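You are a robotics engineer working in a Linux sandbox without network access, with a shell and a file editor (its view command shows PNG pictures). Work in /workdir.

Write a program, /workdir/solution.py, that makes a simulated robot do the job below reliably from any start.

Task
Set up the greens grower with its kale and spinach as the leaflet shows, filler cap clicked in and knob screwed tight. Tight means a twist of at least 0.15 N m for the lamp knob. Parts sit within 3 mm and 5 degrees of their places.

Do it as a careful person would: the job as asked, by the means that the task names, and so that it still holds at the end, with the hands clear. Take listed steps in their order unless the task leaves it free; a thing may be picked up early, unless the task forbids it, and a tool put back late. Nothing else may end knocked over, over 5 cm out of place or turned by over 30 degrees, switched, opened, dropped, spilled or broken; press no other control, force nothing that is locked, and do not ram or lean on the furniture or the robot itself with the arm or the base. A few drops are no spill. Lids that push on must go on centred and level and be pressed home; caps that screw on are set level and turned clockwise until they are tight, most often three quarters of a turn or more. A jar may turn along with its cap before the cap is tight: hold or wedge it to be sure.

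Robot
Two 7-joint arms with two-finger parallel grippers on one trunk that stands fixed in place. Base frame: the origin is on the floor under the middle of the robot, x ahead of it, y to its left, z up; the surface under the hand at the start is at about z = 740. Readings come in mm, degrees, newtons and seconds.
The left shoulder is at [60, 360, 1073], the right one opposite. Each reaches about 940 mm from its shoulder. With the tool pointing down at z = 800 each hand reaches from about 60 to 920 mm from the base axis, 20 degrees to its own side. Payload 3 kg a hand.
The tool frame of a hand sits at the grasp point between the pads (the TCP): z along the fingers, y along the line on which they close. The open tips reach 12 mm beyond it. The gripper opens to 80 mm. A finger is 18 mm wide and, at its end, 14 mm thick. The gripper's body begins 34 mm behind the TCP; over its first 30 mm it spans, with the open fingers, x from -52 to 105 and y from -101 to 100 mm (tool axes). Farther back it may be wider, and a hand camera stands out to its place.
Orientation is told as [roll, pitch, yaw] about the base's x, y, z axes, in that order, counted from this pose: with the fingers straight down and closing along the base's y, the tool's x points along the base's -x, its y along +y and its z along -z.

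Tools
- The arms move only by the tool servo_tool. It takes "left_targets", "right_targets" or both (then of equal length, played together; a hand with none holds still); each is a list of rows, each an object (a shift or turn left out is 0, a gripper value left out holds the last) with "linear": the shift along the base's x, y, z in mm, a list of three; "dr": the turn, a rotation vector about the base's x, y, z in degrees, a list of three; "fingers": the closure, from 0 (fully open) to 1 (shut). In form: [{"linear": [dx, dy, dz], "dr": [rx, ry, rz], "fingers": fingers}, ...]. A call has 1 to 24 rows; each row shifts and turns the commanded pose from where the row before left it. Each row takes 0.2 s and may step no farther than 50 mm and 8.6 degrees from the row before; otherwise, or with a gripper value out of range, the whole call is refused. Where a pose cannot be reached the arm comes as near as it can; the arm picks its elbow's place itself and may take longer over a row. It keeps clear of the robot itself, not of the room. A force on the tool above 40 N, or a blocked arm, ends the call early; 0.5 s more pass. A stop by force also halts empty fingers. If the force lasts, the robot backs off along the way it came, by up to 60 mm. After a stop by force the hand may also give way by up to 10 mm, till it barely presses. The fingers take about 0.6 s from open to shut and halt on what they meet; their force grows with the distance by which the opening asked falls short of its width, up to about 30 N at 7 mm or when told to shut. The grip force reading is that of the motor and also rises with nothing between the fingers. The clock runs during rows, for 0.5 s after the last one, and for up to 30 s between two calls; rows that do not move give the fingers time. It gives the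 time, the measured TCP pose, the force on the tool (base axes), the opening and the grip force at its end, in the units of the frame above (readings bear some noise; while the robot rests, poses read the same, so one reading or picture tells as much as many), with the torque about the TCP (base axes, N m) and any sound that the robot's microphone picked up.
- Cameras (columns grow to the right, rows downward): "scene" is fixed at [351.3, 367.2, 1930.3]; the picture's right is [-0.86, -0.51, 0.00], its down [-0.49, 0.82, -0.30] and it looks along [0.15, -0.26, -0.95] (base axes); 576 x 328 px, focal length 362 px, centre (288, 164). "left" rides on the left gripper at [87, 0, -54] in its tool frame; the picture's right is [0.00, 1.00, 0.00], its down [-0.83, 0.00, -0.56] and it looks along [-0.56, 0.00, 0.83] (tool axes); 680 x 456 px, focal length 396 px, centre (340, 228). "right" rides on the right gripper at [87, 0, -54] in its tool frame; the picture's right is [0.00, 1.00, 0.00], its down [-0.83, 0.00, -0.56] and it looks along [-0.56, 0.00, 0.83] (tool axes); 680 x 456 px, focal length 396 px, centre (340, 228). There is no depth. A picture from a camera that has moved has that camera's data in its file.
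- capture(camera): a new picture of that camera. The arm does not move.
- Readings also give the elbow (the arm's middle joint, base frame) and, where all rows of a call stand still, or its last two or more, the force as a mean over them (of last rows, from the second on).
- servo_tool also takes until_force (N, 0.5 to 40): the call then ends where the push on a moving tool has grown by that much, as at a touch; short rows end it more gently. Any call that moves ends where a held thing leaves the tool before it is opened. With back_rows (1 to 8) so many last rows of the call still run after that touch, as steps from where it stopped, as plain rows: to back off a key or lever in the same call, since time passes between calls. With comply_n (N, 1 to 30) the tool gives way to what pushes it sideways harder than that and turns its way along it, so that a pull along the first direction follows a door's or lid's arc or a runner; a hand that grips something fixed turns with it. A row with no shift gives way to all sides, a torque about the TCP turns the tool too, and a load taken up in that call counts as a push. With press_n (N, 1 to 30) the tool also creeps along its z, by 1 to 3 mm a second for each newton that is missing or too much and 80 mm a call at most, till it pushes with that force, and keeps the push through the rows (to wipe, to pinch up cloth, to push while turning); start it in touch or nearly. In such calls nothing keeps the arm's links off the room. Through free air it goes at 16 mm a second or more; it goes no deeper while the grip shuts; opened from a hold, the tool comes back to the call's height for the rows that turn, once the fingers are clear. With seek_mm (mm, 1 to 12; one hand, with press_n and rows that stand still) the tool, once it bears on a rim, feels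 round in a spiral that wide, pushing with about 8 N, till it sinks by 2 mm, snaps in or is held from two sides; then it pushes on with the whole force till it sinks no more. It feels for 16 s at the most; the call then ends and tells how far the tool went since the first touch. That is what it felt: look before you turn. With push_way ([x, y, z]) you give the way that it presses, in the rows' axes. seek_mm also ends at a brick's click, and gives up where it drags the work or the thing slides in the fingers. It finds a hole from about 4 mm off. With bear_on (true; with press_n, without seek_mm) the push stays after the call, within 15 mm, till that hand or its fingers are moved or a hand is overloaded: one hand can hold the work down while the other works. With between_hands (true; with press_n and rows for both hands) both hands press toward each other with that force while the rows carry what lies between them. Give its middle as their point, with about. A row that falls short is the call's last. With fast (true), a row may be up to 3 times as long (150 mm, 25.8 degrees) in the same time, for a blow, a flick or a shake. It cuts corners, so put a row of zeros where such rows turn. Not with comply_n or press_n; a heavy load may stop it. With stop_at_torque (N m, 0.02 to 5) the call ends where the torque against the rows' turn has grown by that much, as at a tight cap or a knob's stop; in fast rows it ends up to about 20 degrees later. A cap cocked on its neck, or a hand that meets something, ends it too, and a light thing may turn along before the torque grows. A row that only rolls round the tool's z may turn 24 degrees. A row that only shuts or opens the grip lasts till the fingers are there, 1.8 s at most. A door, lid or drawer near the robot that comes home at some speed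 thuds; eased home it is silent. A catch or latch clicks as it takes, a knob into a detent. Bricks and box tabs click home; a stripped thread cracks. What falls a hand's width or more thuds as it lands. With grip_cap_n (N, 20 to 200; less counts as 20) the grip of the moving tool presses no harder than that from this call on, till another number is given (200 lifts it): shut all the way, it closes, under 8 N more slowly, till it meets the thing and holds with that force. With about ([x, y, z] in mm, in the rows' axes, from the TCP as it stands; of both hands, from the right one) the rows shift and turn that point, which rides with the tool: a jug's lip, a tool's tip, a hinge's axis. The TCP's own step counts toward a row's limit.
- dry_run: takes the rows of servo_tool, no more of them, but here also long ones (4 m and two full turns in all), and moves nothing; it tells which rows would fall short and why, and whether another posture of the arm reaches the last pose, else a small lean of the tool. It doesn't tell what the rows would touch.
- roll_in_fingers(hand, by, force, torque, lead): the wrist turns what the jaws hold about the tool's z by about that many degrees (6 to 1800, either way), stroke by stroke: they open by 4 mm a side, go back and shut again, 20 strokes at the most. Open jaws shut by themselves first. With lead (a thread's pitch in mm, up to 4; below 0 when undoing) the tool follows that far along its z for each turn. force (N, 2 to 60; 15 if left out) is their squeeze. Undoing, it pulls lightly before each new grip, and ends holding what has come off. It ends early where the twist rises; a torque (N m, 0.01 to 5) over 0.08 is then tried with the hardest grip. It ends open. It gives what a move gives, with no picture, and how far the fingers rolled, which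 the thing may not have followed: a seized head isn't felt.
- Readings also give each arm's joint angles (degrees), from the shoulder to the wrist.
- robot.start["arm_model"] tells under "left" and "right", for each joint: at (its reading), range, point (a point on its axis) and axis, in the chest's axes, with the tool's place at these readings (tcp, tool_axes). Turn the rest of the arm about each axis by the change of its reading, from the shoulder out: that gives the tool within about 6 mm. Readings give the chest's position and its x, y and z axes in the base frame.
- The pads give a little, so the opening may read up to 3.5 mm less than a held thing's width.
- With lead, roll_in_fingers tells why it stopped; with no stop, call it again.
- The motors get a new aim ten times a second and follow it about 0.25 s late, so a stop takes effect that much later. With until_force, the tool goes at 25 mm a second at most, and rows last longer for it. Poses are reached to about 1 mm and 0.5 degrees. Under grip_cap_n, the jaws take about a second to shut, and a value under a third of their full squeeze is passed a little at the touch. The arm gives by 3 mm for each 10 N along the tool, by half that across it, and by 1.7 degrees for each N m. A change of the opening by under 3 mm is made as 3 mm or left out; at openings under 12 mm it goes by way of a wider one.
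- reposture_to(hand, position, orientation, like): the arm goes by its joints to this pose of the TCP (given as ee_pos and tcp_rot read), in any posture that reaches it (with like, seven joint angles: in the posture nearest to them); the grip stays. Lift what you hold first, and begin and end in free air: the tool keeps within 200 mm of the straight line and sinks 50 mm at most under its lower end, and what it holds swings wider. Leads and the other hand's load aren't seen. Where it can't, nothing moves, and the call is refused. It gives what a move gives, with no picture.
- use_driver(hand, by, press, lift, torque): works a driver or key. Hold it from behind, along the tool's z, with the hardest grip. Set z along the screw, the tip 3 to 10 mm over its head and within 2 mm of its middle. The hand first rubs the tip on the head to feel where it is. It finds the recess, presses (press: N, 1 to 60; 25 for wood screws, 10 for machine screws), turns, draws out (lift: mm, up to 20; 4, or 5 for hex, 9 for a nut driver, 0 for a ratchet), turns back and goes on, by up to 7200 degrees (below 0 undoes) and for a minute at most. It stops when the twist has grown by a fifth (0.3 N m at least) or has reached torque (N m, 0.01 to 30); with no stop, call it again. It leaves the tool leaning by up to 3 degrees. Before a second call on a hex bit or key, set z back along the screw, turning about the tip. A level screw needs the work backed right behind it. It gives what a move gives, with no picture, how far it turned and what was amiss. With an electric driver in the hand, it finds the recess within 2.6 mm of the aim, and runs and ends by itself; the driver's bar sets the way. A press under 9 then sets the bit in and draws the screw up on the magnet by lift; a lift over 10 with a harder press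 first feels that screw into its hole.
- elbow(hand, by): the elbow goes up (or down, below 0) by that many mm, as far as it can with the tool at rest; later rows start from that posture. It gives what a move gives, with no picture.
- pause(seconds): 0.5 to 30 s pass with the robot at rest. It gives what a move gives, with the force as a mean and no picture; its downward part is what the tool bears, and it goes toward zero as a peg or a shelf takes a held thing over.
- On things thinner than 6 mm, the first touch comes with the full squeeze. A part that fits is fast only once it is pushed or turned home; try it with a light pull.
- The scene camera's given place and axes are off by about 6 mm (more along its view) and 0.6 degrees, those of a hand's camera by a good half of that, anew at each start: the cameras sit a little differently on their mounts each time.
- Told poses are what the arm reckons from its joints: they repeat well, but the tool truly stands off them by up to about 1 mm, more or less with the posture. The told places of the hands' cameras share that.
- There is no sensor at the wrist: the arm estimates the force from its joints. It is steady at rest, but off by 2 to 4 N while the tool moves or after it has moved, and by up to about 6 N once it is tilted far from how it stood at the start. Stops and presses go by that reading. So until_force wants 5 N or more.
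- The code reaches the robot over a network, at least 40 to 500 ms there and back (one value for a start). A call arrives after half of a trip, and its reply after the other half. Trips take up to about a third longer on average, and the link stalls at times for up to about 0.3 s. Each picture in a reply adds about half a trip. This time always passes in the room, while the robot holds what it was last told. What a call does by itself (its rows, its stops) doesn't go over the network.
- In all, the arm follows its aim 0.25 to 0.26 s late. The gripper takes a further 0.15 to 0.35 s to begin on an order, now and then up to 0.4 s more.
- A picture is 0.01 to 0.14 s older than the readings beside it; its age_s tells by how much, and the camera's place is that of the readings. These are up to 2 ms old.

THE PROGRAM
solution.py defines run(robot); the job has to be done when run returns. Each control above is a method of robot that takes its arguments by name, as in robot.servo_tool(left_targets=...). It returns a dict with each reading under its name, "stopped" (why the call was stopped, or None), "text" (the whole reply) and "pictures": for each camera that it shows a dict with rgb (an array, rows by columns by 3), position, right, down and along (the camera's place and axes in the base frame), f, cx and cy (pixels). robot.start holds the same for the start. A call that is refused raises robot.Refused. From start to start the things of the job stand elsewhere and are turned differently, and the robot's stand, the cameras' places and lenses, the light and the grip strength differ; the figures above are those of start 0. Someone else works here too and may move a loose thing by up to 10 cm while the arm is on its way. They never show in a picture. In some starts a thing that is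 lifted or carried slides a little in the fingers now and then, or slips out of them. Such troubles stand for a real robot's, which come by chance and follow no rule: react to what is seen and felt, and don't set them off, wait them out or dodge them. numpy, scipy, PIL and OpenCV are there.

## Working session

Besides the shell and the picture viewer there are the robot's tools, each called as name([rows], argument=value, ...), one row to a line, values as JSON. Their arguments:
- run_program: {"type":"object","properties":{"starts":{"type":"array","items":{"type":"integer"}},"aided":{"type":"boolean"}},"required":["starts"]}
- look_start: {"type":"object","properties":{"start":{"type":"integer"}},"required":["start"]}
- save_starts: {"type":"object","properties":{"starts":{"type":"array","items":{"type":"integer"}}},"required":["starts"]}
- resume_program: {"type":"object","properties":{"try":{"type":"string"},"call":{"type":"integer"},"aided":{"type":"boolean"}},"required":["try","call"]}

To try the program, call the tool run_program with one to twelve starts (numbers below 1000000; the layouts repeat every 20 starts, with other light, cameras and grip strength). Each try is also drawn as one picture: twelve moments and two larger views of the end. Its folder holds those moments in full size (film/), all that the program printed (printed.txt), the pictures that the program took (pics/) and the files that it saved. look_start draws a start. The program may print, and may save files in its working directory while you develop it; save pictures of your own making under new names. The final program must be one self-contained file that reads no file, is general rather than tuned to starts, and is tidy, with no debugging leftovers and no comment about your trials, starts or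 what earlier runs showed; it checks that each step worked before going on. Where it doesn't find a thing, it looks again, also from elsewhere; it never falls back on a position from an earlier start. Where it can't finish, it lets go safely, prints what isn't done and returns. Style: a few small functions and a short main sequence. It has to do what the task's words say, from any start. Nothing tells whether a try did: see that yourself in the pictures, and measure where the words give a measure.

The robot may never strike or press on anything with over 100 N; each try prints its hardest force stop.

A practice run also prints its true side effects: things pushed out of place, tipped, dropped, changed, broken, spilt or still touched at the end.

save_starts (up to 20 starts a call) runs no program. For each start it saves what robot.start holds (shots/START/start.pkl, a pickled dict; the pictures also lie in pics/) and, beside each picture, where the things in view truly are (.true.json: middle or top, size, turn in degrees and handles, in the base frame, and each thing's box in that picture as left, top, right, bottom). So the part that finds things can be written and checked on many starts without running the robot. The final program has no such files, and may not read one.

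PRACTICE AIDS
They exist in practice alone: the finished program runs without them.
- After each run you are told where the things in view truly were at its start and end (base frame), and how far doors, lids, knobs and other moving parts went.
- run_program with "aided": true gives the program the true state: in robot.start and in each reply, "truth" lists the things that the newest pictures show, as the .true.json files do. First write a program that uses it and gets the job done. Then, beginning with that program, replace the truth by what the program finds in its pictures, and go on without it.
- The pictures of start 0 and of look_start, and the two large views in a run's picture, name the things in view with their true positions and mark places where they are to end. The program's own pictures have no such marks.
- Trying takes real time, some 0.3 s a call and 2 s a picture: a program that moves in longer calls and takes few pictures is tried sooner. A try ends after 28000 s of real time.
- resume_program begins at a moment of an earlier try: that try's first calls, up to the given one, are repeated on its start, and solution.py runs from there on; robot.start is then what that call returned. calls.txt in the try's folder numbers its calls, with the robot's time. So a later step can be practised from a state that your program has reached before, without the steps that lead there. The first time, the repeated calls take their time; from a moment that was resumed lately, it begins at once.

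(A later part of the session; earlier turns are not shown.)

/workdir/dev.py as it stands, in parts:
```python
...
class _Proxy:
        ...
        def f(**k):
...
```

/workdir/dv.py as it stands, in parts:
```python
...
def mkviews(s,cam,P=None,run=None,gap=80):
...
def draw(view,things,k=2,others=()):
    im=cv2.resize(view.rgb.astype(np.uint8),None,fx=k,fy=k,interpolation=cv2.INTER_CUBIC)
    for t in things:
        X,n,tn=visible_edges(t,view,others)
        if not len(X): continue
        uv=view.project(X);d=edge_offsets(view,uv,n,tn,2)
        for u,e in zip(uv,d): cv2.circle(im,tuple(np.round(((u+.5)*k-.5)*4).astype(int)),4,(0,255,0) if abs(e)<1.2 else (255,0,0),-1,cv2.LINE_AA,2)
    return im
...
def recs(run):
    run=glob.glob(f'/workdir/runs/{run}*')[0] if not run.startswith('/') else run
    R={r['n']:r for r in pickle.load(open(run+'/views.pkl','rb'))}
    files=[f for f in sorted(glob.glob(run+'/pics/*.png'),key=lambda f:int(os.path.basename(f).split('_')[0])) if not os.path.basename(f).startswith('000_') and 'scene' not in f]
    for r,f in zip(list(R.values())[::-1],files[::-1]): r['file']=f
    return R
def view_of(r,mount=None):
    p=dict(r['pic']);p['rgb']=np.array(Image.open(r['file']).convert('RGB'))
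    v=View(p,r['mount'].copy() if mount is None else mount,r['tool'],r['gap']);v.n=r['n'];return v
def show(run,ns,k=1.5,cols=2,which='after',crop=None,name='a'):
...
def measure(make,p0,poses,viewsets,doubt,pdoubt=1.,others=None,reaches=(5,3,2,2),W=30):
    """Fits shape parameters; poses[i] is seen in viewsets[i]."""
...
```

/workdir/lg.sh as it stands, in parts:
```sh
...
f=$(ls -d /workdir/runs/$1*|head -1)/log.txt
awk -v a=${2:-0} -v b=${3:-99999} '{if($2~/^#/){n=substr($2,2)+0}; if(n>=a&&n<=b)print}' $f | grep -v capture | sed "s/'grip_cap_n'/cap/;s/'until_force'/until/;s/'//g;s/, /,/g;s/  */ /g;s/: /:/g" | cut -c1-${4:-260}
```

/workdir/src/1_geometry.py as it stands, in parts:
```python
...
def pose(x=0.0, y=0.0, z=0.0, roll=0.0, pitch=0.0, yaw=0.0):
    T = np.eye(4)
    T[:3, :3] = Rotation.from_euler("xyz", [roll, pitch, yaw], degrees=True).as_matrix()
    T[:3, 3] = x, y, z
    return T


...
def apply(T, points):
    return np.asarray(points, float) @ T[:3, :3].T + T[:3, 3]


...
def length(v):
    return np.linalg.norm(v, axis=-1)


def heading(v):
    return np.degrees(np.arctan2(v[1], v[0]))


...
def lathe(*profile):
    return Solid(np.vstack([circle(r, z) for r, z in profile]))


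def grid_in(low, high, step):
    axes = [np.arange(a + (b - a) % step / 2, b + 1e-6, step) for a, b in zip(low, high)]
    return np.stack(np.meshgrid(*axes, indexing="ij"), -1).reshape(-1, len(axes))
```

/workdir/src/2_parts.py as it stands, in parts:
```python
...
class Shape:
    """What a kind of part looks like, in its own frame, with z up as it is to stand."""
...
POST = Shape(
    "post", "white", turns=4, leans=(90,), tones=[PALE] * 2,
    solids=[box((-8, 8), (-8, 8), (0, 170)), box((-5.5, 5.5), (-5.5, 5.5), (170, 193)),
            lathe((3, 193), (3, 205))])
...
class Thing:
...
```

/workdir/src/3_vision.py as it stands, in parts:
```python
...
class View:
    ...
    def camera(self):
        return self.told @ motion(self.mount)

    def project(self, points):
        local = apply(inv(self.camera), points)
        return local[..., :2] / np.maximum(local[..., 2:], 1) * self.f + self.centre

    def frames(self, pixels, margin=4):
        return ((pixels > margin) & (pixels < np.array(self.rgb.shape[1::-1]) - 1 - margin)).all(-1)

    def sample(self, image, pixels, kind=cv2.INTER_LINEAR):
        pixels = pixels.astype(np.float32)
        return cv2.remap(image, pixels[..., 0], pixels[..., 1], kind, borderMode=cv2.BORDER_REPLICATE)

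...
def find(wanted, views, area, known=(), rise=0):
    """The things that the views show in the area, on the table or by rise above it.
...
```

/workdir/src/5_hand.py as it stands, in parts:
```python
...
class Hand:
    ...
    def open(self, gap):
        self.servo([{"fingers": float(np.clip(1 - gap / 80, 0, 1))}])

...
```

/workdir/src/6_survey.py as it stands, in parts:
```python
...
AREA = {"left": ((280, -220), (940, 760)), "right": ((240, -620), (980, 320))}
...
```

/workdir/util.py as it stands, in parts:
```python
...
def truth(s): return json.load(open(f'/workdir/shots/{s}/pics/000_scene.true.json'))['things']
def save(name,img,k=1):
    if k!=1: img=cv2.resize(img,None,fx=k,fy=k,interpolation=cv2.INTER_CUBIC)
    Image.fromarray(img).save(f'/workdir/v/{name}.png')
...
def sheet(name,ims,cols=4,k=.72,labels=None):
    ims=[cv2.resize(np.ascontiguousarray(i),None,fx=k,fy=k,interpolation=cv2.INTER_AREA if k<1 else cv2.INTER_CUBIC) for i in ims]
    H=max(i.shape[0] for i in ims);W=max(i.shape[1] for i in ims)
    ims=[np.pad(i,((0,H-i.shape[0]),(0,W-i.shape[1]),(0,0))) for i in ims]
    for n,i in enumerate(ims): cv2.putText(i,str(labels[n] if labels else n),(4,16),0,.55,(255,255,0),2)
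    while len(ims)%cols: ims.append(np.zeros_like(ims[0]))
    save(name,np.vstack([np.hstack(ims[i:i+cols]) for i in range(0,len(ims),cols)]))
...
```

View /workdir/v/a.png

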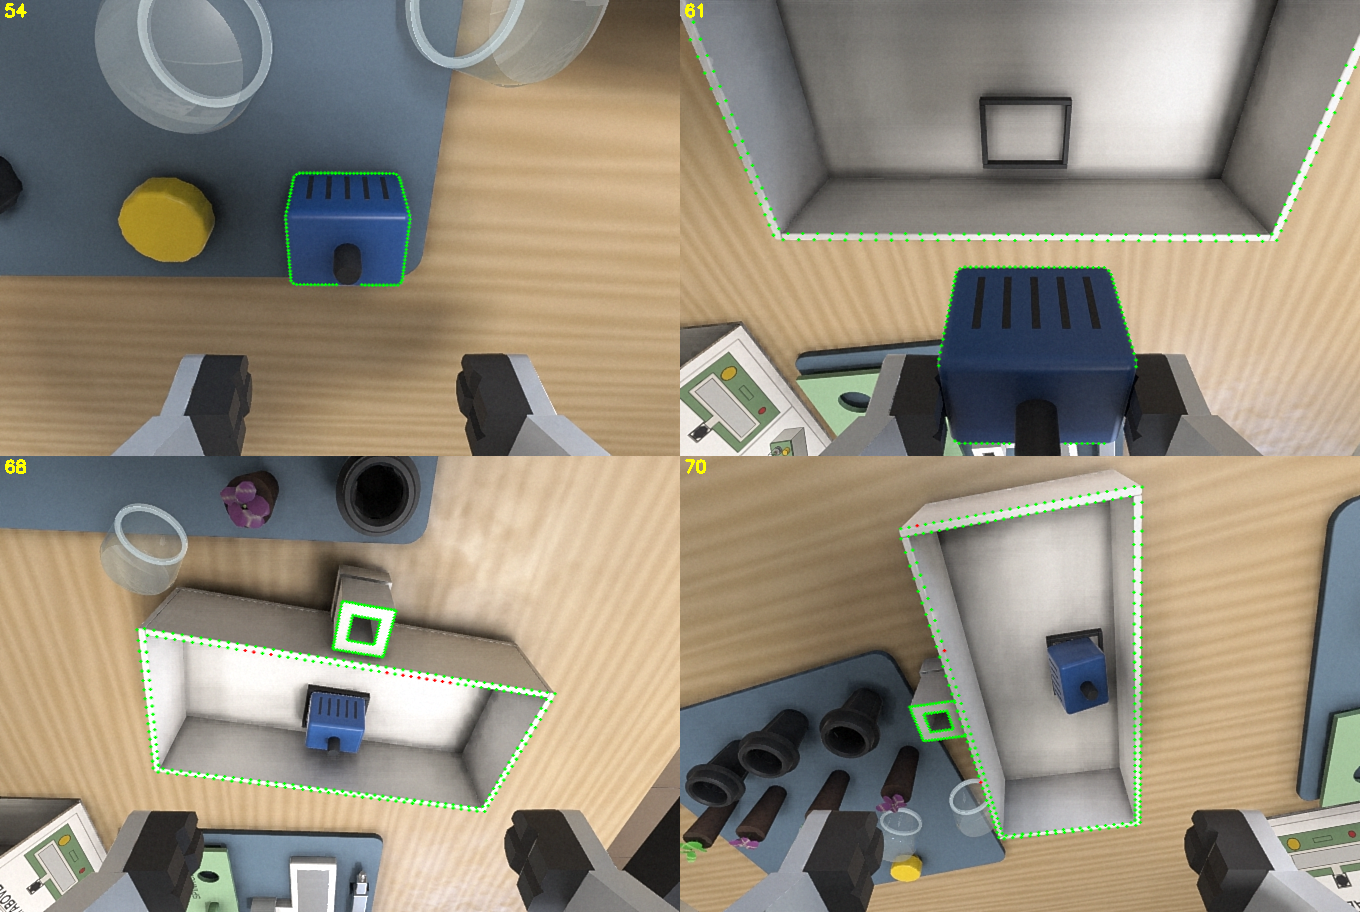

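```bash
cd /workdir; grep -nE "MISHAP|plan|insert|sought|pressed|left the|thud|STOP.*(40|block)" runs/012_start41/log.txt | cut -c1-200 | head -90
```

```text
39:83 plan pump [7]
61:122 insert pump [0.37 0.35 0.31]
75:139 plan deck [15]
113:167 insert deck [ 0.59 -0.39 -0.45]
121:176 plan basket [41, 5, 13, 18]
143:202 insert basket [ 0.08  0.56 -0.31]
149:206 plan basket [41, 13, 17]
172:234 insert basket [ 0.22 -0.07  0.11]
178:238 plan basket [41, 17]
201:268 insert basket [ 0.23  0.9  -0.59]
207:271 plan basket [41]
230:300 insert basket [ 0.82  0.61 -0.04]
236:304 plan kale plug [15, 15]
259:333 insert kale plug [-0.18  0.37 13.55]
265:336 plan kale plug [15]
297:362 insert kale plug [ 0.3   0.38 13.9 ]
303:366 plan spinach plug [14, 77]
344:394 insert spinach plug [ 0.34 -0.22 14.32]
350:398 plan spinach plug [69]
389:429 insert spinach plug [-0.07  0.68 40.63]
391:437 sought spinach plug [ 1.13  4.18 34.53]
409:446 insert spinach plug [-0.13  0.87 35.36]
411:453 sought spinach plug [ 3.47  8.17 22.06]
417:457 plan dome [2, 2, 4, 1]
440:486 insert dome [ 0.24 -0.17 -0.11]
446:489 plan dome [8, 7, 9]
469:517 insert dome [ 0.27  0.02 -0.43]
475:521 plan dome [2, 3]
498:550 insert dome [ 0.02 -0.07 -0.06]
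504:554 plan dome [1]
520:574 MISHAP the grower is not where it was
546:617 plan dome [1]
561:637 MISHAP the grower is not where it was
587:680 plan dome [1]
609:709 insert dome [0.16 0.83 0.13]
615:713 plan gauge [5]
647:744 insert gauge [ 0.18 -0.14 -2.22]
653:748 plan filler cap [3]
660:756 MISHAP the filler cap is not where it was
679:789 plan filler cap [4]
703:808 MISHAP the grower is not where it was
738:854 plan filler cap [4]
769:880 insert filler cap [ 1.43  2.61 24.15]
771:897 sought filler cap [-1.17 -0.49 24.75]
773:900 pressed filler cap [-0.07  5.21 21.75]
790:906 MISHAP stopped in row 3 (right hand): the force on the tool passed its limit at 45 N (the readings are from after the stop); the commanded pose is now the measured one
826:950 plan filler cap [4]
857:975 insert filler cap [ 0.41  8.14 23.33]
859:993 sought filler cap [ 5.51  8.54 21.83]
861:996 pressed filler cap [ 6.91 12.54  7.13]
880:1003 insert filler cap [ 2.71 -3.36  7.83]
882:1021 sought filler cap [3.91 0.94 5.93]
884:1024 pressed filler cap [6.11 1.14 5.73]
903:1032 insert filler cap [-1.19 -0.36  5.63]
905:1049 sought filler cap [-1.29  0.24  5.43]
907:1052 pressed filler cap [0.11 0.74 5.23]
910:1054 MISHAP the filler cap does not go in
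952:1113 plan filler cap [4]
958:1119 MISHAP the filler cap is not where it was
977:1152 plan filler cap [4]
983:1159 MISHAP the filler cap is not where it was
```

```bash
cd /workdir; sed -n 350,392p runs/012_start41/log.txt | sed "s/'grip_cap_n'/cap/;s/'until_force'/until/;s/'//g;s/, /,/g;s/  */ /g;s/: /:/g" | cut -c1-170
```

```text
398 plan spinach plug [69]
401 #229 servo r {n:1,d:[0.0,0.0,33.2]} [542.2,13.5,933.4] [0.5,8.3,36.6] F [-0.6,-0.1,1.1] g 34.9 0.1 
405 #230 repos r {} [492.9,-483.3,931.6] [0.0,-23.7,89.3] F [-1.6,0.1,2.7] g 34.9 0.1 
406 #231 servo r {n:1,d:[0,0,0],f:0.56} [493.0,-482.9,931.4] [0.1,-23.7,89.2] F [-1.7,0.1,2.7] g 34.9 0.0 
408 #232 servo r {n:3,d:[0.0,0.0,-114.3]} [492.8,-482.5,817.5] [0.0,-23.8,89.3] F [-1.5,0.4,2.3] g 34.9 0.1 
408 #233 capture right
408 fit plug [233] d [0.44 1.48 0.01] [ 0.7 -0. 0.1] sup 0.76
410 #234 servo r {n:1,d:[0.4,1.4,-30.1]} [493.2,-480.9,787.7] [-0.1,-24.4,89.9] F [1.2,-1.2,3.8] g 34.9 0.1 
412 #235 servo r {until:8,n:6,d:[0.0,0.0,-30.0]} [492.8,-481.4,757.2] [-0.1,-24.4,89.8] F [-0.7,1.2,2.6] g 34.9 0.1 
414 #236 servo r {cap:20,n:2,d:[0,0,0],f:1.0} [492.7,-481.4,757.2] [-0.1,-24.4,89.8] F [-0.7,1.3,2.7] g 23.8 17.8 
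415 #237 servo r {n:3,d:[0.0,0.0,30.0]} [493.5,-481.2,787.1] [-0.1,-24.3,89.8] F [1.9,-0.1,2.5] g 23.8 18.1 
417 #238 servo r {n:4,d:[0.0,0.0,144.3]} [492.8,-481.1,932.2] [0.0,-24.3,89.8] F [0.7,0.3,1.2] g 23.8 17.7 
422 #239 repos r {} [480.4,17.8,945.2] [0.1,62.1,76.8] F [0.3,-1.7,2.0] g 23.8 18.3 
422 #240 capture right
422 fit plug [240] d [0. 0. 0.] [0. 0. 0.] sup 0.00
422 fit plug [240] d [0. 0. 0.] [0. 0. 0.] sup 0.00
422 fit plug [240] d [-0.3 0.14 -0.61] [-0. 0.2 -0.2] sup 0.85
422 fit plug [240] d [0. 0. 0.] [0. 0. 0.] sup 0.00
422 fit plug [240] d [0. 0. 0.] [0. 0. 0.] sup 0.00
422 fit plug [240] d [-0.23 0.12 -0.79] [-0. 0.3 -0.1] sup 0.84
422 fit plug [240] d [0. 0. 0.] [0. 0. 0.] sup 0.00
422 fit plug [240] d [0. 0. 0.] [0. 0. 0.] sup 0.00
422 fit plug [240] d [-0.21 0.14 -0.92] [-0. 0.3 -0.1] sup 0.87
422 fit plug [240] d [0. 0. 0.] [0. 0. 0.] sup 0.00
424 #241 servo r {n:2,d:[0.1,0.0,-47.2]} [480.6,18.4,899.1] [-0.5,69.8,76.1] F [-1.7,0.3,2.7] g 23.8 18.2 
424 #242 capture right
424 fit plug [242] d [-0.19 0.6 -0.02] [-0. -0. -0.] sup 0.07
424 fit plug [242] d [-1.11 0.94 -2.75] [ 0. -3.8 -0.2] sup 0.29
424 fit plug [242] d [-0.41 -0.13 -1.2 ] [ 0. -1.3 -0. ] sup 0.47
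424 fit plug [242] d [0. 0. 0.] [0. 0. 0.] sup 0.00
424 fit plug [242] d [-1.02 0.8 -2.52] [ 0.1 -4. -0.2] sup 0.27
424 fit plug [242] d [-0.91 -0.48 -2.66] [ 0. -0.2 0.1] sup 0.33
424 fit plug [242] d [0. 0. 0.] [0. 0. 0.] sup 0.00
424 fit plug [242] d [-1.39 0.35 -3.19] [ 0. -1.5 -0.1] sup 0.20
424 fit plug [242] d [-0.51 -0.15 -1.42] [ 0. -0.5 -0.1] sup 0.47
424 fit plug [242] d [0. 0. 0.] [0. 0. 0.] sup 0.00
426 #243 servo r {n:2,d:[-0.3,-0.8,-17.9]} [480.4,17.4,881.0] [0.5,78.8,76.9] F [-0.7,-1.2,2.6] g 23.8 18.2 
426 #244 capture right
429 #245 servo r {until:6,n:7,d:[0.0,0.0,-25.0]} [480.4,17.9,868.8] [0.7,78.9,77.1] F [-2.8,-0.2,2.6] g 23.8 17.8 STOP row 6 (right hand):force 
429 insert spinach plug [-0.07 0.68 40.63]
437 #246 servo r {press_n:8,seek_mm:4,n:3,d:[0,0,0]} [481.6,21.4,862.7] [1.8,79.2,78.2] F [0.4,-0.2,1.9] g 24.1 16.5 STOP row 3 (right hand):it sank and bears again,or is
437 sought spinach plug [ 1.13 4.18 34.53]
437 #247 capture right
```

```bash
cd /workdir; python3 -c "
from dv import *
R=recs('012_start41');print([n for n in R if 200<n<270])
show('012_start41',[233,240,242,244,247,255],k=.9,cols=3)
"
```

```text
[202, 204, 207, 212, 219, 221, 223, 225, 228, 233, 240, 242, 244, 247, 250, 252, 255, 258, 263]
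```

View /workdir/v/a.png

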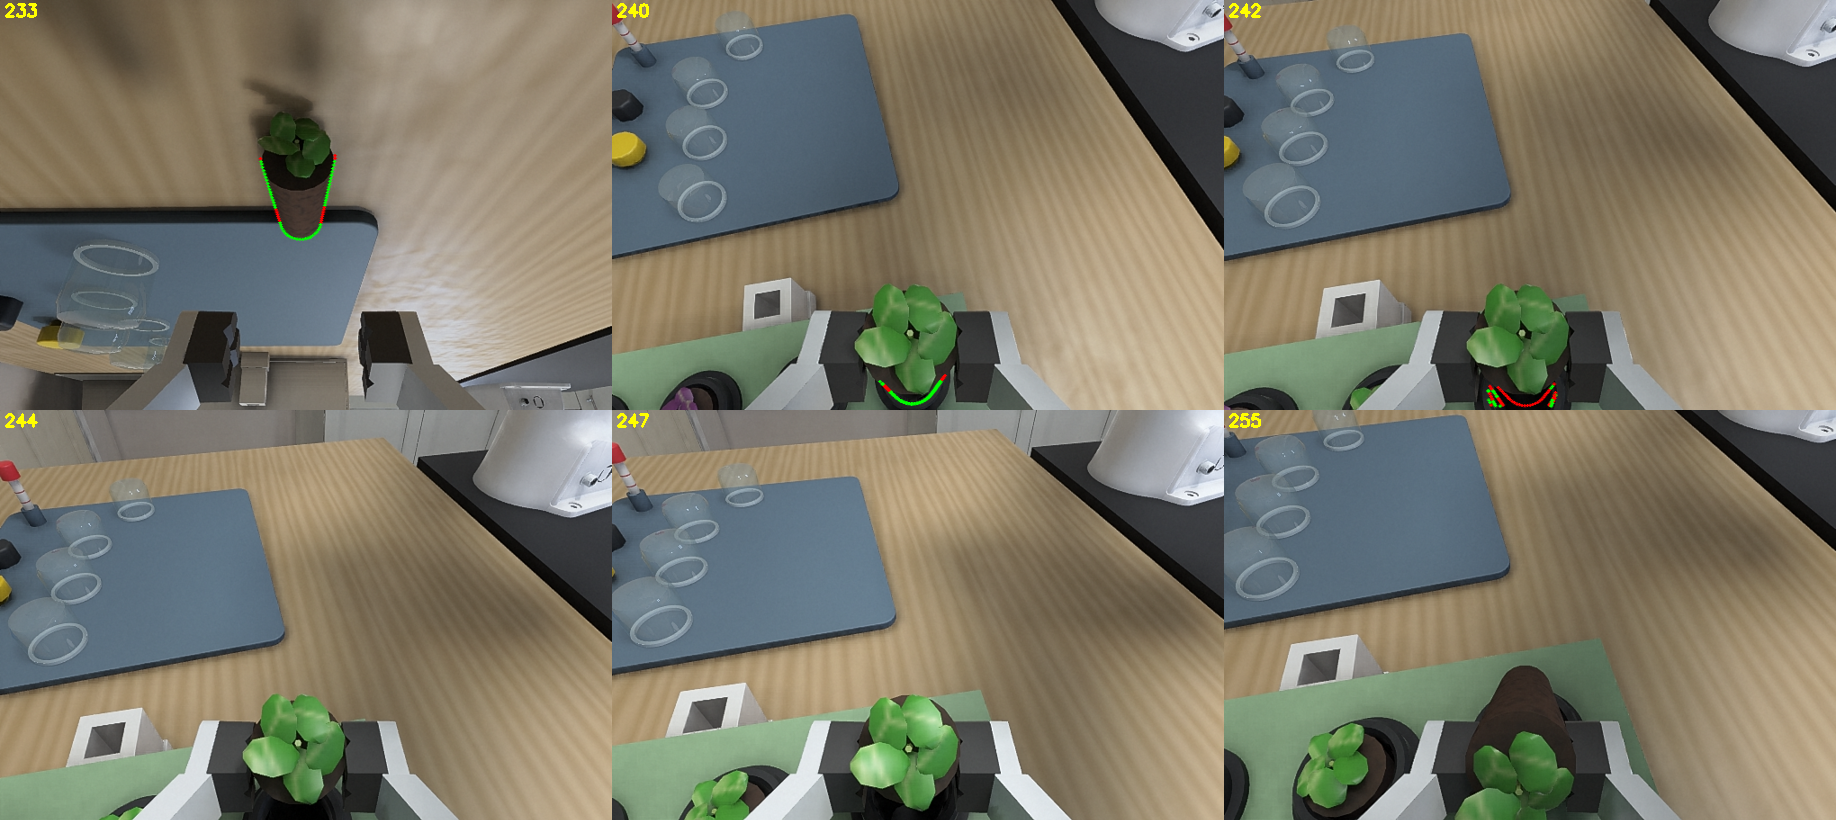

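```bash
cd /workdir; grep -c "left the tool" runs/0{08,09,10,11,12}*/log.txt; grep -h "thud" runs/0{08,09,10,11,12}*/log.txt | cut -c1-200; for r in runs/011* runs/012*; do echo $r $(stat -c %y $r/solution.py | cut -c12-19) $(ls -t --time-style=+%T -l $r/pics | tail -1 | awk '{print $6}') $(stat -c %y $r/log.txt| cut -c12-19) $(tail -1 $r/calls.txt | cut -c1-80); done; cat runs/012_start44/printed.txt; du -sh runs; df -h /workdir | tail -1
```

```text
runs/008_start0/log.txt:0
runs/009_start0/log.txt:0
runs/010_start0/log.txt:0
runs/011_start41/log.txt:0
runs/011_start43/log.txt:0
runs/011_start44/log.txt:0
runs/012_start41/log.txt:0
runs/012_start43/log.txt:2
runs/012_start44/log.txt:0
154    #62 servo r {'n': 3, 'd': [0.6, -0.5, -113.3]} [610.0, 94.9, 819.1] [-0.1, 0.2, 81.9] F [0.4, -0.1, 1.7] g 0.0 0.1 STOP row 3 (right hand): the held thing left the tool heard: thud
runs/011_start41 14:29:34 00:00:00 14:34:08 165 350.4 s capture
runs/011_start43 14:29:33 00:00:00 14:30:47 37 91.5 s capture
runs/011_start44 14:29:34 00:00:00 14:33:44 164 308.7 s capture
runs/012_start41 14:35:48 00:00:00 15:01:40 620 1159.8 s capture
runs/012_start43 14:35:48 00:00:00 14:40:58 170 386.4 s capture
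runs/012_start44 14:35:48 00:00:00 14:48:30 528 737.0 s servo_tool
EXC Mishap("stopped in row 6 (left hand): the force on the tool changed by as much as was asked; the commanded pose now lies on the row's line, as far alo
595M	runs
/dev/vda        252G  2.1G   80G   3% /
```

```bash
cd /workdir; grep -A12 "plan" runs/012_start44/log.txt | grep -c . ; grep -E " fit (basket|plug|dome|gauge|filler|pump|deck)" runs/012_start44/log.txt | awk '{$1="";print}' | cut -c1-90 | awk 'NR<=120' | sed 's/fit //' | paste - - | cut -c1-170
```

```text
307
 pump [38] d [-0.21 0.88 -0.01] [0. 0. 0.1] sup 1.00	 pump [45] d [ 1.52 -0.09 0.08] [ 0.1 0. -0. ] sup 1.00
 pump [47] d [ 0.17 0.02 -0.07] [ 0.1 -0. -0.1] sup 0.48	 pump [47] d [ 0.47 0.03 -0.2 ] [ 0.1 -0.7 -0.1] sup 0.49
 pump [47] d [1.99 0.03 0.42] [ 0.1 2.4 -0.2] sup 0.40	 pump [47] d [-1.26 0.02 -0.97] [ 0.1 -1.7 -0.2] sup 0.43
 pump [47] d [ 0.46 -0.03 -2.19] [0. 0.3 0. ] sup 0.19	 pump [47] d [ 1.59 0.04 -3.13] [ 0.1 0.6 -0.1] sup 0.39
 pump [47] d [-0.8 -0.02 -1.86] [-0. -0.7 0. ] sup 0.26	 pump [47] d [ 0.43 -0.05 -0.02] [-0. -0. -0.] sup 0.12
 pump [47] d [ 1.16 0.04 -0.91] [-0. 0.4 0. ] sup 0.12	 pump [47] d [-0.31 -0.06 -0.14] [ 0. -0.2 -0. ] sup 0.15
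 pump [54] d [0.71 0.42 1.21] [-0.2 -0.3 -0.1] sup 1.00	 deck [64] d [-0.71 0.29 0.13] [-0. -0. -0.1] sup 0.99
 deck [71] d [-0.57 -0.4 -0.06] [-0.3 -0. -0.3] sup 0.39	 deck [71] d [-0.55 -0.38 -0.17] [-0.1 -0. -0.3] sup 0.39
 deck [71] d [ 0.64 -0.41 -0.08] [-0. 7.9 -0.3] sup 0.39	 deck [71] d [-0.74 -0.27 0.91] [ 0.2 -1.4 -0.3] sup 0.14
 deck [71] d [-0.89 -0.46 0.15] [ 0.7 2.1 -0.2] sup 0.16	 deck [71] d [ 0.02 0.11 -1.08] [ 0.1 3.9 -0.5] sup 0.15
 deck [71] d [-1.1 -0.15 -1.49] [-0.7 -1.5 -0.3] sup 0.14	 deck [71] d [-1.08 -0.12 -1.27] [-0. 2.9 -0.5] sup 0.16
 deck [71] d [-0.48 0.04 -1.25] [-0.1 -1.2 -0.2] sup 0.07	 deck [71] d [-0.8 -0.22 1.64] [ 0. 2.3 -0.4] sup 0.13
 deck [73] d [-0.52 -0.46 0.07] [-0.1 -0.1 -0.2] sup 0.72	 deck [80] d [0.21 0.02 0.26] [ 0.1 -0.2 0.2] sup 0.78
 basket [86] d [-0.62 0.26 -0.15] [ 0. -0. 0.1] sup 0.95	 basket [93] d [-0.22 -0.59 0.08] [ 0. -0.1 -0. ] sup 1.00
 deck [93] d [-0.49 -2.4 0.18] [-0. -0. 0.2] sup 0.88	 basket [95] d [ 0.6 -0.02 0.19] [ 0. -0. 0.] sup 0.83
 deck [95] d [-0.28 -0.31 0.15] [ 0. -0. 0.1] sup 0.79	 basket [102] d [-0.35 0.01 0.27] [ 0.2 -0.4 -0.1] sup 1.00
 basket [107] d [-0.66 -0.06 -0.16] [ 0. -0. 0.1] sup 0.91	 basket [114] d [-0.68 -1.51 0.02] [ 0.3 -0.1 0. ] sup 0.97
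 deck [114] d [0.12 0.07 0.23] [-0. -0. -0.1] sup 0.91	 basket [116] d [-0.21 0. 0.1 ] [ 0.2 -0.1 0. ] sup 0.91
 deck [116] d [-0.17 0.05 0.15] [-0. -0. 0.] sup 0.85	 basket [123] d [-1. 0.23 0.32] [ 0.1 -0.9 0. ] sup 1.00
 basket [128] d [-1.13 0.21 -0.18] [ 0. -0. 0.1] sup 0.94	 basket [135] d [-0.49 -1. 0.03] [-0.2 -0.1 -0. ] sup 0.95
 deck [135] d [ 0.16 -0.06 0.1 ] [-0. -0. 0.] sup 0.87	 basket [137] d [0.45 0.26 0.19] [-0.1 -0. -0. ] sup 0.71
 deck [137] d [-0.34 -0.17 0.06] [-0. -0. -0.] sup 0.87	 basket [144] d [0.25 0.11 0.4 ] [ 0.3 0.6 -0. ] sup 1.00
 basket [149] d [-0.85 0.59 -0.12] [ 0. -0. 0.1] sup 0.90	 basket [156] d [-0.08 -0.82 -0.07] [-0.1 -0.1 -0. ] sup 1.00
 deck [156] d [0.07 0.45 0.07] [ 0. -0. -0.] sup 0.89	 basket [158] d [0.83 0.33 0.18] [-0. -0.1 -0. ] sup 0.83
 deck [158] d [-0.31 -0.04 0.03] [-0. -0. 0.] sup 0.75	 basket [165] d [ 0.56 -0.13 0.09] [-0.3 0.8 -0. ] sup 1.00
 plug [170] d [0.42 0.83 0.03] [-0. -0. 0.1] sup 1.00	 plug [177] d [ 0.13 0.36 -0. ] [-0.2 -0. -0. ] sup 1.00
 deck [177] d [ 0.79 -0.56 0.15] [-0. -0. 0.2] sup 0.73	 plug [179] d [-0.17 0.02 -0.01] [-0.2 -0. -0. ] sup 0.75
 deck [179] d [-0.76 -0.07 0.26] [ 0. -0. 0.2] sup 0.43	 plug [186] d [-0.39 0.56 -0.08] [-0.4 -0.3 0. ] sup 0.13
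 plug [191] d [0.43 0.89 0.04] [-0. -0. 0.1] sup 1.00	 plug [198] d [-1.05 -0.68 -0.04] [-0.1 -0. -0. ] sup 0.91
 deck [198] d [-0.08 0.15 0.24] [-0. -0. -0.3] sup 0.90	 plug [200] d [0.56 0.64 0. ] [-0.2 0. 0. ] sup 0.75
 deck [200] d [-0.51 0.39 0.2 ] [-0. -0. 0.] sup 0.88	 plug [207] d [-0.37 0.03 -0.05] [ 0. -0.2 -0. ] sup 0.20
 plug [212] d [0.29 0.01 0.04] [-0. -0. 0.] sup 1.00	 plug [219] d [-0.14 -0.03 -0.01] [-0.2 -0. -0. ] sup 0.98
 deck [219] d [0.45 0.07 0.02] [-0. -0. -0.1] sup 0.91	 plug [221] d [ 0.47 -0.4 0.01] [-0.1 0. -0. ] sup 0.72
 deck [221] d [-0.12 -0.42 0.02] [-0. -0. 0.] sup 0.81	 plug [228] d [-0.23 -0.63 0.04] [ 0.4 -0.1 0. ] sup 0.07
 plug [233] d [-0.11 1.08 0.03] [-0. -0. 0.2] sup 1.00	 plug [240] d [ 0.1 0.04 -0. ] [-0.2 0. -0. ] sup 0.94
 deck [240] d [-0.05 0.5 0.01] [-0. -0. -0.1] sup 0.83	 plug [242] d [ 0.24 -0.08 0. ] [-0.1 0. -0. ] sup 0.73
 deck [242] d [0.12 0.08 0.03] [-0. -0. 0.1] sup 0.76	 plug [249] d [ 0.39 -1.58 -0.19] [ 1.2 0.3 -0. ] sup 0.20
 dome [254] d [-0.31 0.02 0.1 ] [-0. -0. 0.] sup 0.98	 dome [261] d [ 0.11 -0.45 0.05] [ 0.1 -0. -0. ] sup 0.93
 deck [261] d [ 0.03 -0.15 0.22] [-0. -0. 0.3] sup 0.87	 dome [263] d [ 0.25 -0.4 0.1 ] [ 0.1 0.1 -0. ] sup 0.91
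 deck [263] d [-0.17 0.01 0.2 ] [-0. -0. -0.] sup 0.74	 dome [270] d [ 0.1 -0.15 0.2 ] [-0.2 0. 0. ] sup 0.97
 dome [275] d [-0.56 0.31 -0.05] [-0. 0. 0.1] sup 0.99	 dome [282] d [-0.9 -1.07 0.03] [0.1 0.1 0. ] sup 0.86
 deck [282] d [-0.06 -0.27 0.24] [-0. -0. -0.2] sup 0.94	 dome [284] d [-0.23 -0.27 0.04] [ 0. -0. 0.] sup 0.95
 deck [284] d [-0.26 0.14 0.55] [-0. -0. -0.] sup 0.95	 dome [291] d [ 0.54 -0.06 0.13] [-0.1 0.1 -0. ] sup 0.95
 dome [296] d [-0.49 0.18 0.04] [-0. -0. -0.] sup 0.99	 dome [303] d [ 0.64 -0.95 0.08] [ 0.1 0. -0. ] sup 0.90
 deck [303] d [ 0.79 -0.08 -0. ] [-0. -0. -0.1] sup 0.88	 dome [305] d [-0.44 0.03 0.03] [-0. -0. 0.] sup 0.97
 deck [305] d [-0.07 0.08 0.06] [-0. -0. 0.] sup 0.83	 dome [312] d [ 0.09 -0.07 0.31] [-0.2 -0. -0. ] sup 0.92
 dome [317] d [-0.17 0.15 -0.06] [-0. 0. 0.] sup 0.99	 dome [324] d [-1.22 -0.68 -0.01] [ 0.1 -0.1 0. ] sup 0.98
 deck [324] d [-0.47 0.08 -0. ] [-0. -0. 0.] sup 0.85	 dome [326] d [ 1.75 -0.39 0.21] [0.1 0.4 0. ] sup 0.86
 deck [326] d [-0.39 0.05 -0. ] [-0. -0. 0.] sup 0.75	 dome [333] d [-0.19 -0. 0.31] [ 1.5 -2.5 -0. ] sup 0.87
 gauge [338] d [-1.07 0.07 -0.11] [-0. -0. -0.] sup 0.74	 gauge [345] d [-0.43 0.52 -0.01] [-0.1 -0. -0. ] sup 0.40
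 gauge [345] d [-1.06 0.64 -0.1 ] [-0.1 -1.9 -0. ] sup 0.44	 gauge [345] d [-0.93 0.59 -0.24] [-0.1 -4.8 -0.1] sup 0.45
 gauge [345] d [ 0.45 0.37 -1.35] [-0.1 1.6 0.1] sup 0.55	 gauge [345] d [-2.27 0.67 -3.05] [-0.1 -0.9 -0. ] sup 0.52
 gauge [345] d [ 1.46 0.72 -2.05] [-0.2 7. -0. ] sup 0.43	 gauge [345] d [ 0.43 0.47 -0.07] [-0.1 0.3 0. ] sup 0.38
 gauge [345] d [-3.01 0.74 -2.45] [-0.1 -4.1 -0. ] sup 0.26	 gauge [345] d [ 0.34 0.85 -0.41] [-0.1 2.8 -0. ] sup 0.30
 gauge [345] d [0.16 0.55 0.04] [-0.1 0.3 0.1] sup 0.32	 deck [345] d [ 0.68 -0.01 0.1 ] [-0. -0. 0.] sup 0.98
 gauge [347] d [ 1.23 -0.04 0.07] [-0.1 -0. 0. ] sup 0.55	 gauge [347] d [ 1.44 -0.04 0.74] [-0.2 3.6 0. ] sup 0.63
 gauge [347] d [-0.11 0.12 0.44] [-0.1 -4.8 -0.1] sup 0.49	 gauge [347] d [-1.45 -0.11 0.1 ] [-0.2 -3.6 0. ] sup 0.61
 gauge [347] d [ 0.4 -0.01 -2.42] [-0.2 4.4 0.1] sup 0.61	 gauge [347] d [-2.08 0.27 -1.95] [-0.1 -3.6 -0.1] sup 0.49
 gauge [347] d [-2.5 -0.1 -3.02] [-0.2 -2.1 0.1] sup 0.63	 gauge [347] d [-0.16 0.09 -0.68] [-0.1 0.3 0. ] sup 0.40
 gauge [347] d [ 0.92 0.29 -0.32] [-0.1 4.9 -0. ] sup 0.39	 gauge [347] d [ 0.04 -0.09 -0.44] [-0.1 1.9 0. ] sup 0.54
```

```bash
cd /workdir; cat util.py | head -60; python3 -c "
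from dv import *
R=recs('012_start44');print([(n,sorted(set(f['name'] for f in R[n]['fits']))) for n in R if 334<n<382])
"
```

```text
import pickle,json,numpy as np,cv2
from PIL import Image
def load(s): return pickle.load(open(f'/workdir/shots/{s}/start.pkl','rb'))
def truth(s): return json.load(open(f'/workdir/shots/{s}/pics/000_scene.true.json'))['things']
def save(name,img,k=1):
    if k!=1: img=cv2.resize(img,None,fx=k,fy=k,interpolation=cv2.INTER_CUBIC)
    Image.fromarray(img).save(f'/workdir/v/{name}.png')
import glob,os
def pics(run,cam='left'):
    out=[]
    for f in sorted(glob.glob(f'/workdir/runs/{run}/pics/*_{cam}.png')):
        j=json.load(open(f[:-4]+'.json'))
        p={k:(np.array(v,float) if isinstance(v,list) else v) for k,v in j.items()}
        p['rgb']=np.array(Image.open(f).convert('RGB'));p['name']=os.path.basename(f)[:-4];out.append(p)
    return out
def sheet(name,ims,cols=4,k=.72,labels=None):
    ims=[cv2.resize(np.ascontiguousarray(i),None,fx=k,fy=k,interpolation=cv2.INTER_AREA if k<1 else cv2.INTER_CUBIC) for i in ims]
    H=max(i.shape[0] for i in ims);W=max(i.shape[1] for i in ims)
    ims=[np.pad(i,((0,H-i.shape[0]),(0,W-i.shape[1]),(0,0))) for i in ims]
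    for n,i in enumerate(ims): cv2.putText(i,str(labels[n] if labels else n),(4,16),0,.55,(255,255,0),2)
    while len(ims)%cols: ims.append(np.zeros_like(ims[0]))
    save(name,np.vstack([np.hstack(ims[i:i+cols]) for i in range(0,len(ims),cols)]))
def rundir(s,n=None):
    g=sorted(glob.glob(f'/workdir/runs/{"%03d"%n if n else "*"}_start{s}'));return os.path.basename(g[-1])
def survey(s,cam): return pics(rundir(s,6 if s<32 else 7),cam)[1:]
[(338, ['gauge']), (345, ['deck', 'gauge']), (347, ['deck', 'gauge']), (349, []), (351, []), (354, ['gauge']), (359, ['filler cap']), (366, ['deck', 'filler cap']), (368, ['deck', 'filler cap']), (370, []), (374, []), (377, ['filler cap'])]
```

```bash
cd /workdir; python3 -c "
from dv import *
R=recs('012_start44')
for n in R:
    if n in (345,347,366,368): R[n]['fits']=R[n]['fits'][:1]
import dv
dv.recs=lambda r:R
dv.show('012_start44',[338,345,347,354,359,366,368,377,186,207,249,333],k=1.3,cols=4,crop=(170,100,510,456))
"
```

```text
(no output)
```

View /workdir/v/a.png

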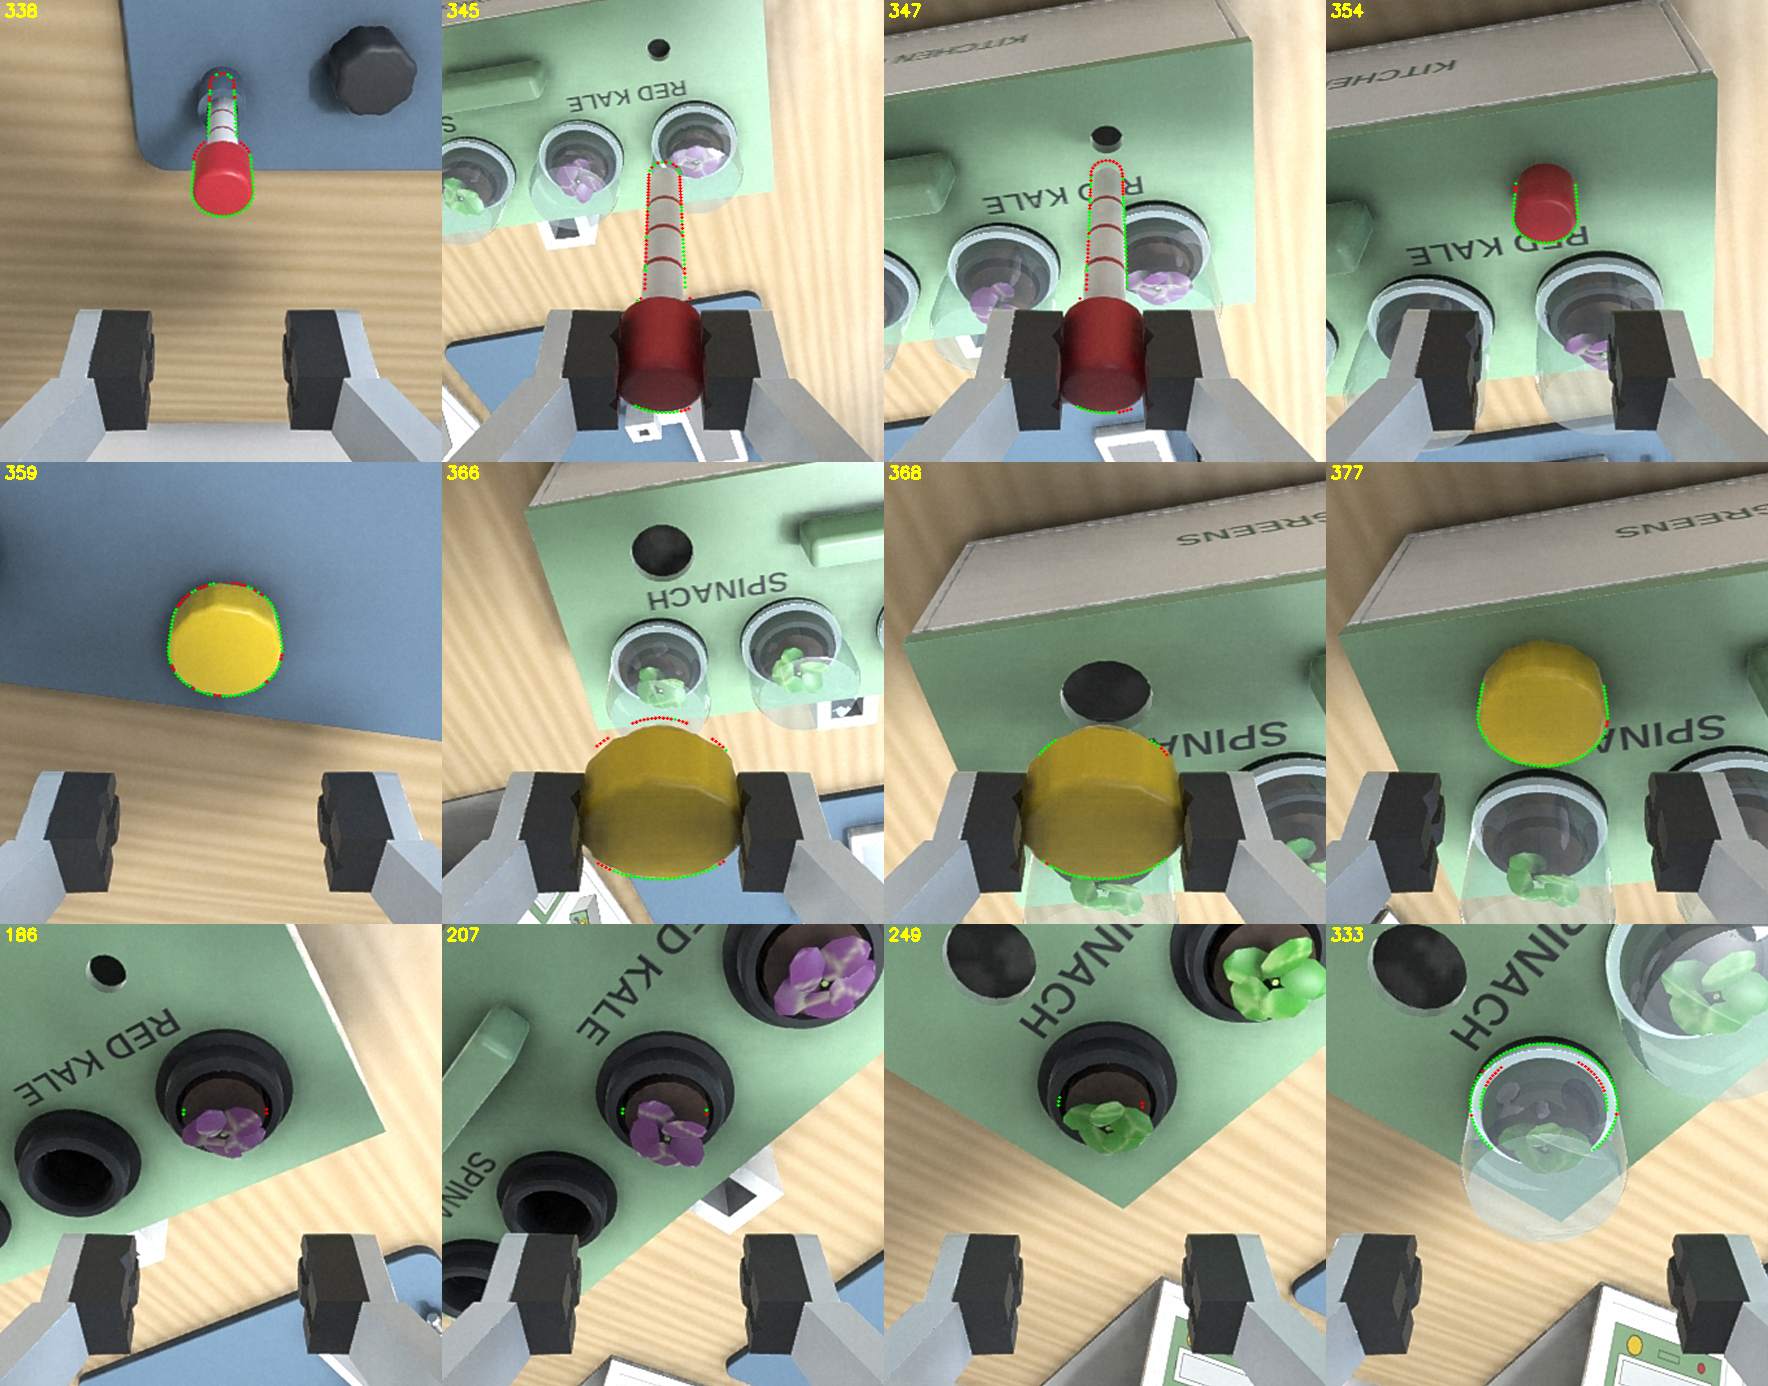

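```bash
cd /workdir; cat > m6.py <<'E'
from dv import *
for t in truth(0):
    if any(k in t['name'] for k in ('cap','gauge','knob','post','dome')): print(t)
R=recs('012_start44');R2=recs('012_start41')
def mk(r1,z0,r0,h,c): return Shape('c','yellow',tones=[(0.5,0.3,-0.8)]*2,solids=[lathe((r1,z0),(r1,h-c),(r1-c,h)),lathe((r0,0),(11.8,z0))])
P=[];V=[]
for RR in (R,R2):
    for n,r in RR.items():
        f=[f for f in r['fits'] if f['name']=='filler cap']
        if f and (RR is R and n!=368 or RR is R2 and n<440): P.append(f[0]['before']);V.append([view_of(r)]);print(n,f[0]['before'][:3,3].round(1))
p,P2=measure(mk,(16.9,7.3,10,20,1),P,V,(1,1,.3,.2,.2,.2),1.)
for a,b in zip(P,P2): print((b-a)[:3,3].round(2))
sheet('a',[draw(v[0],[Thing(mk(*p),T)],2)[250:912,400:960] for v,T in zip(V,P2)],4,.7)
E
python3 m6.py 2>&1 | cut -c1-260
```

```text
{'name': 'clear dome', 'centre': [678.0, -142.0, 767.0], 'size': [44.0, 44.0, 38.0], 'yaw': -127.0, 'tilt': 0, 'foot_top_z': [748.0, 786.0], 'box': [272, 97, 284, 112]}
{'name': 'clear dome', 'centre': [696.0, -213.0, 767.0], 'size': [44.0, 44.0, 38.0], 'yaw': -76.0, 'tilt': 0, 'foot_top_z': [748.0, 786.0], 'box': [278, 79, 290, 94]}
{'name': 'clear dome', 'centre': [674.0, -311.0, 767.0], 'size': [44.0, 44.0, 38.0], 'yaw': 98.0, 'tilt': 0, 'foot_top_z': [748.0, 786.0], 'box': [296, 63, 309, 77]}
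{'name': 'clear dome', 'centre': [818.0, -327.0, 764.0], 'size': [44.0, 44.0, 38.0], 'yaw': -176.0, 'tilt': 15, 'foot_top_z': [740.0, 789.0], 'box': [265, 42, 278, 57]}
{'name': 'water gauge', 'centre': [763.0, -348.0, 784.0], 'size': [18.0, 18.0, 72.0], 'yaw': -90.0, 'tilt': 0, 'foot_top_z': [748.0, 820.0], 'box': [285, 40, 290, 52]}
359 [ 762.7 -206.8  748.2]
366 [657.1 -10.1 924.6]
377 [657.  -10.2 807.7]
434 [ 712.  -253.7  747.6]
params [16.87  7.39 10.   19.64  0.83] med res 0.32 239
[-0.26  0.58 -0.02]
[-0.17 -0.34 -0.11]
[0.17 0.62 0.1 ]
[0. 0. 0.]
```

View /workdir/v/a.png

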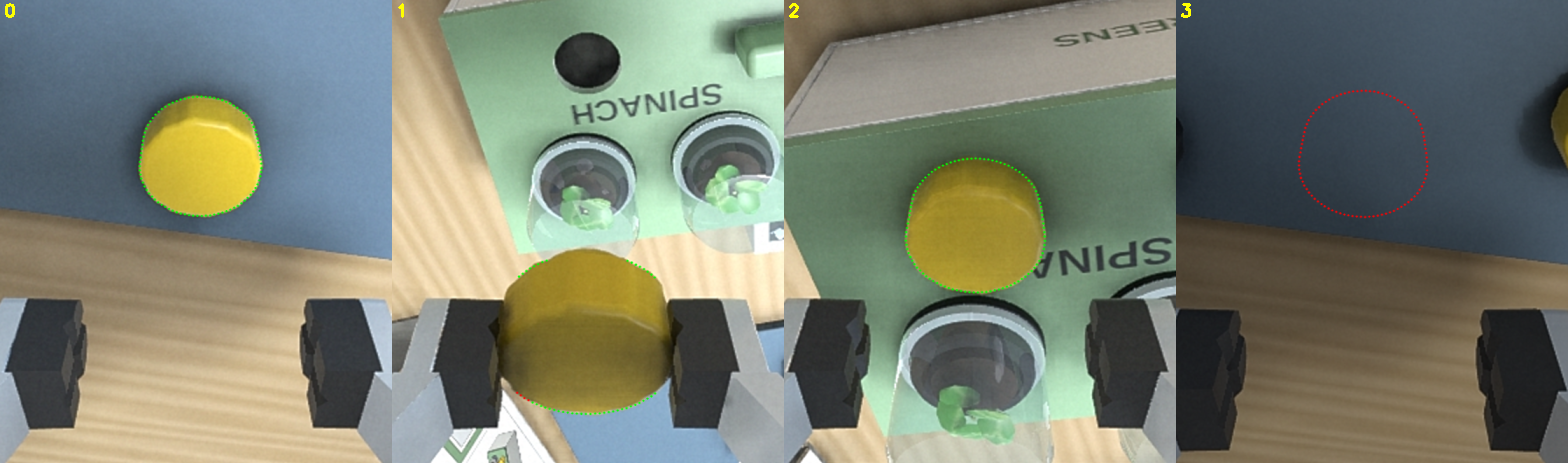

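```bash
cd /workdir; cat > m7.py <<'E'
from dv import *
R=recs('012_start44');R2=recs('012_start41')
def mk(r1,z0,r0,h,c,rb,zb): return Shape('c','red',tones=[(0.4,-0.7,-0.6),(0.1,-0.3,0.95)],solids=[lathe((r1-c,z0),(r1,z0+c),(r1,h-c),(r1-c,h)),lathe((rb,0),(r0,zb),(r0,z0))])
P=[];V=[]
for RR in (R,R2):
    for n,r in RR.items():
        f=[f for f in r['fits'] if f['name']=='gauge']
        if f and n not in (354,) and len(P)<6: P.append(f[0]['before']);V.append([view_of(r)]);print(n,f[0]['before'][:3,3].round(1))
p,P2=measure(mk,(9,56,4.8,72,1,3.5,3),P,V,(1,1,.3,.4,.4,.2),np.array([1,1,1,.05,1,1,1]))
for a,b in zip(P,P2): print((b-a)[:3,3].round(2))
ims=[draw(v[0],[Thing(mk(*p),T)],2)[250:912,520:840] for v,T in zip(V,P2)]
# cradles: the post from above
row=[]
for s in range(20,40,2):
    vs=mkviews(s,'left');f=find({POST:1},vs,AREA['left'])
    if not f: continue
    t=f[0];T=pose(*t.pose[:3,3],pitch=90,yaw=heading(t.pose[:3,2]))
    v=min(vs,key=lambda v:length((v.camera[:3,3]-t.middle)[:2])+1e4*(not v.frames(v.project(apply(T,[[0,0,0],[0,0,205]]))).all()))
    g=grid_in((5,-25,-10),(5,25,215),.4).reshape(-1,563,3);im=v.sample(v.rgb,v.project(apply(T,g))).astype(np.uint8)
    for z in range(0,201,20): cv2.line(im,(int((z+10)/.4),0),(int((z+10)/.4),8),(255,255,0),1)
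    row.append(im)
sheet('b',row,3,1);sheet('a',ims,6,.8)
E
python3 m7.py 2>&1 | cut -c1-260; python3 -c "
from util import *
a,b=[np.array(Image.open(f'v/{n}.png')) for n in 'ab'];W=max(a.shape[1],b.shape[1]);save('a',np.vstack([np.pad(i,((0,0),(0,W-i.shape[1]),(0,0))) for i in (a,b)]))"
```

```text
338 [ 762.2 -350.4  747.9]
345 [496.7  12.1 915.9]
347 [498.3  11.4 836.9]
413 [ 712.2 -397.3  747.6]
420 [652.9  54.3 916.3]
422 [652.   54.2 837. ]
params [ 8.76 56.15  5.05 72.    0.41  3.56  3.19] med res 0.25 450
[-0.44  0.08 -0.05]
[-0.28  0.66  0.11]
[-0.17 -0.62 -0.1 ]
[ 0.58 -0.    0.05]
[0.35 0.42 0.12]
[0.18 0.69 0.04]
```

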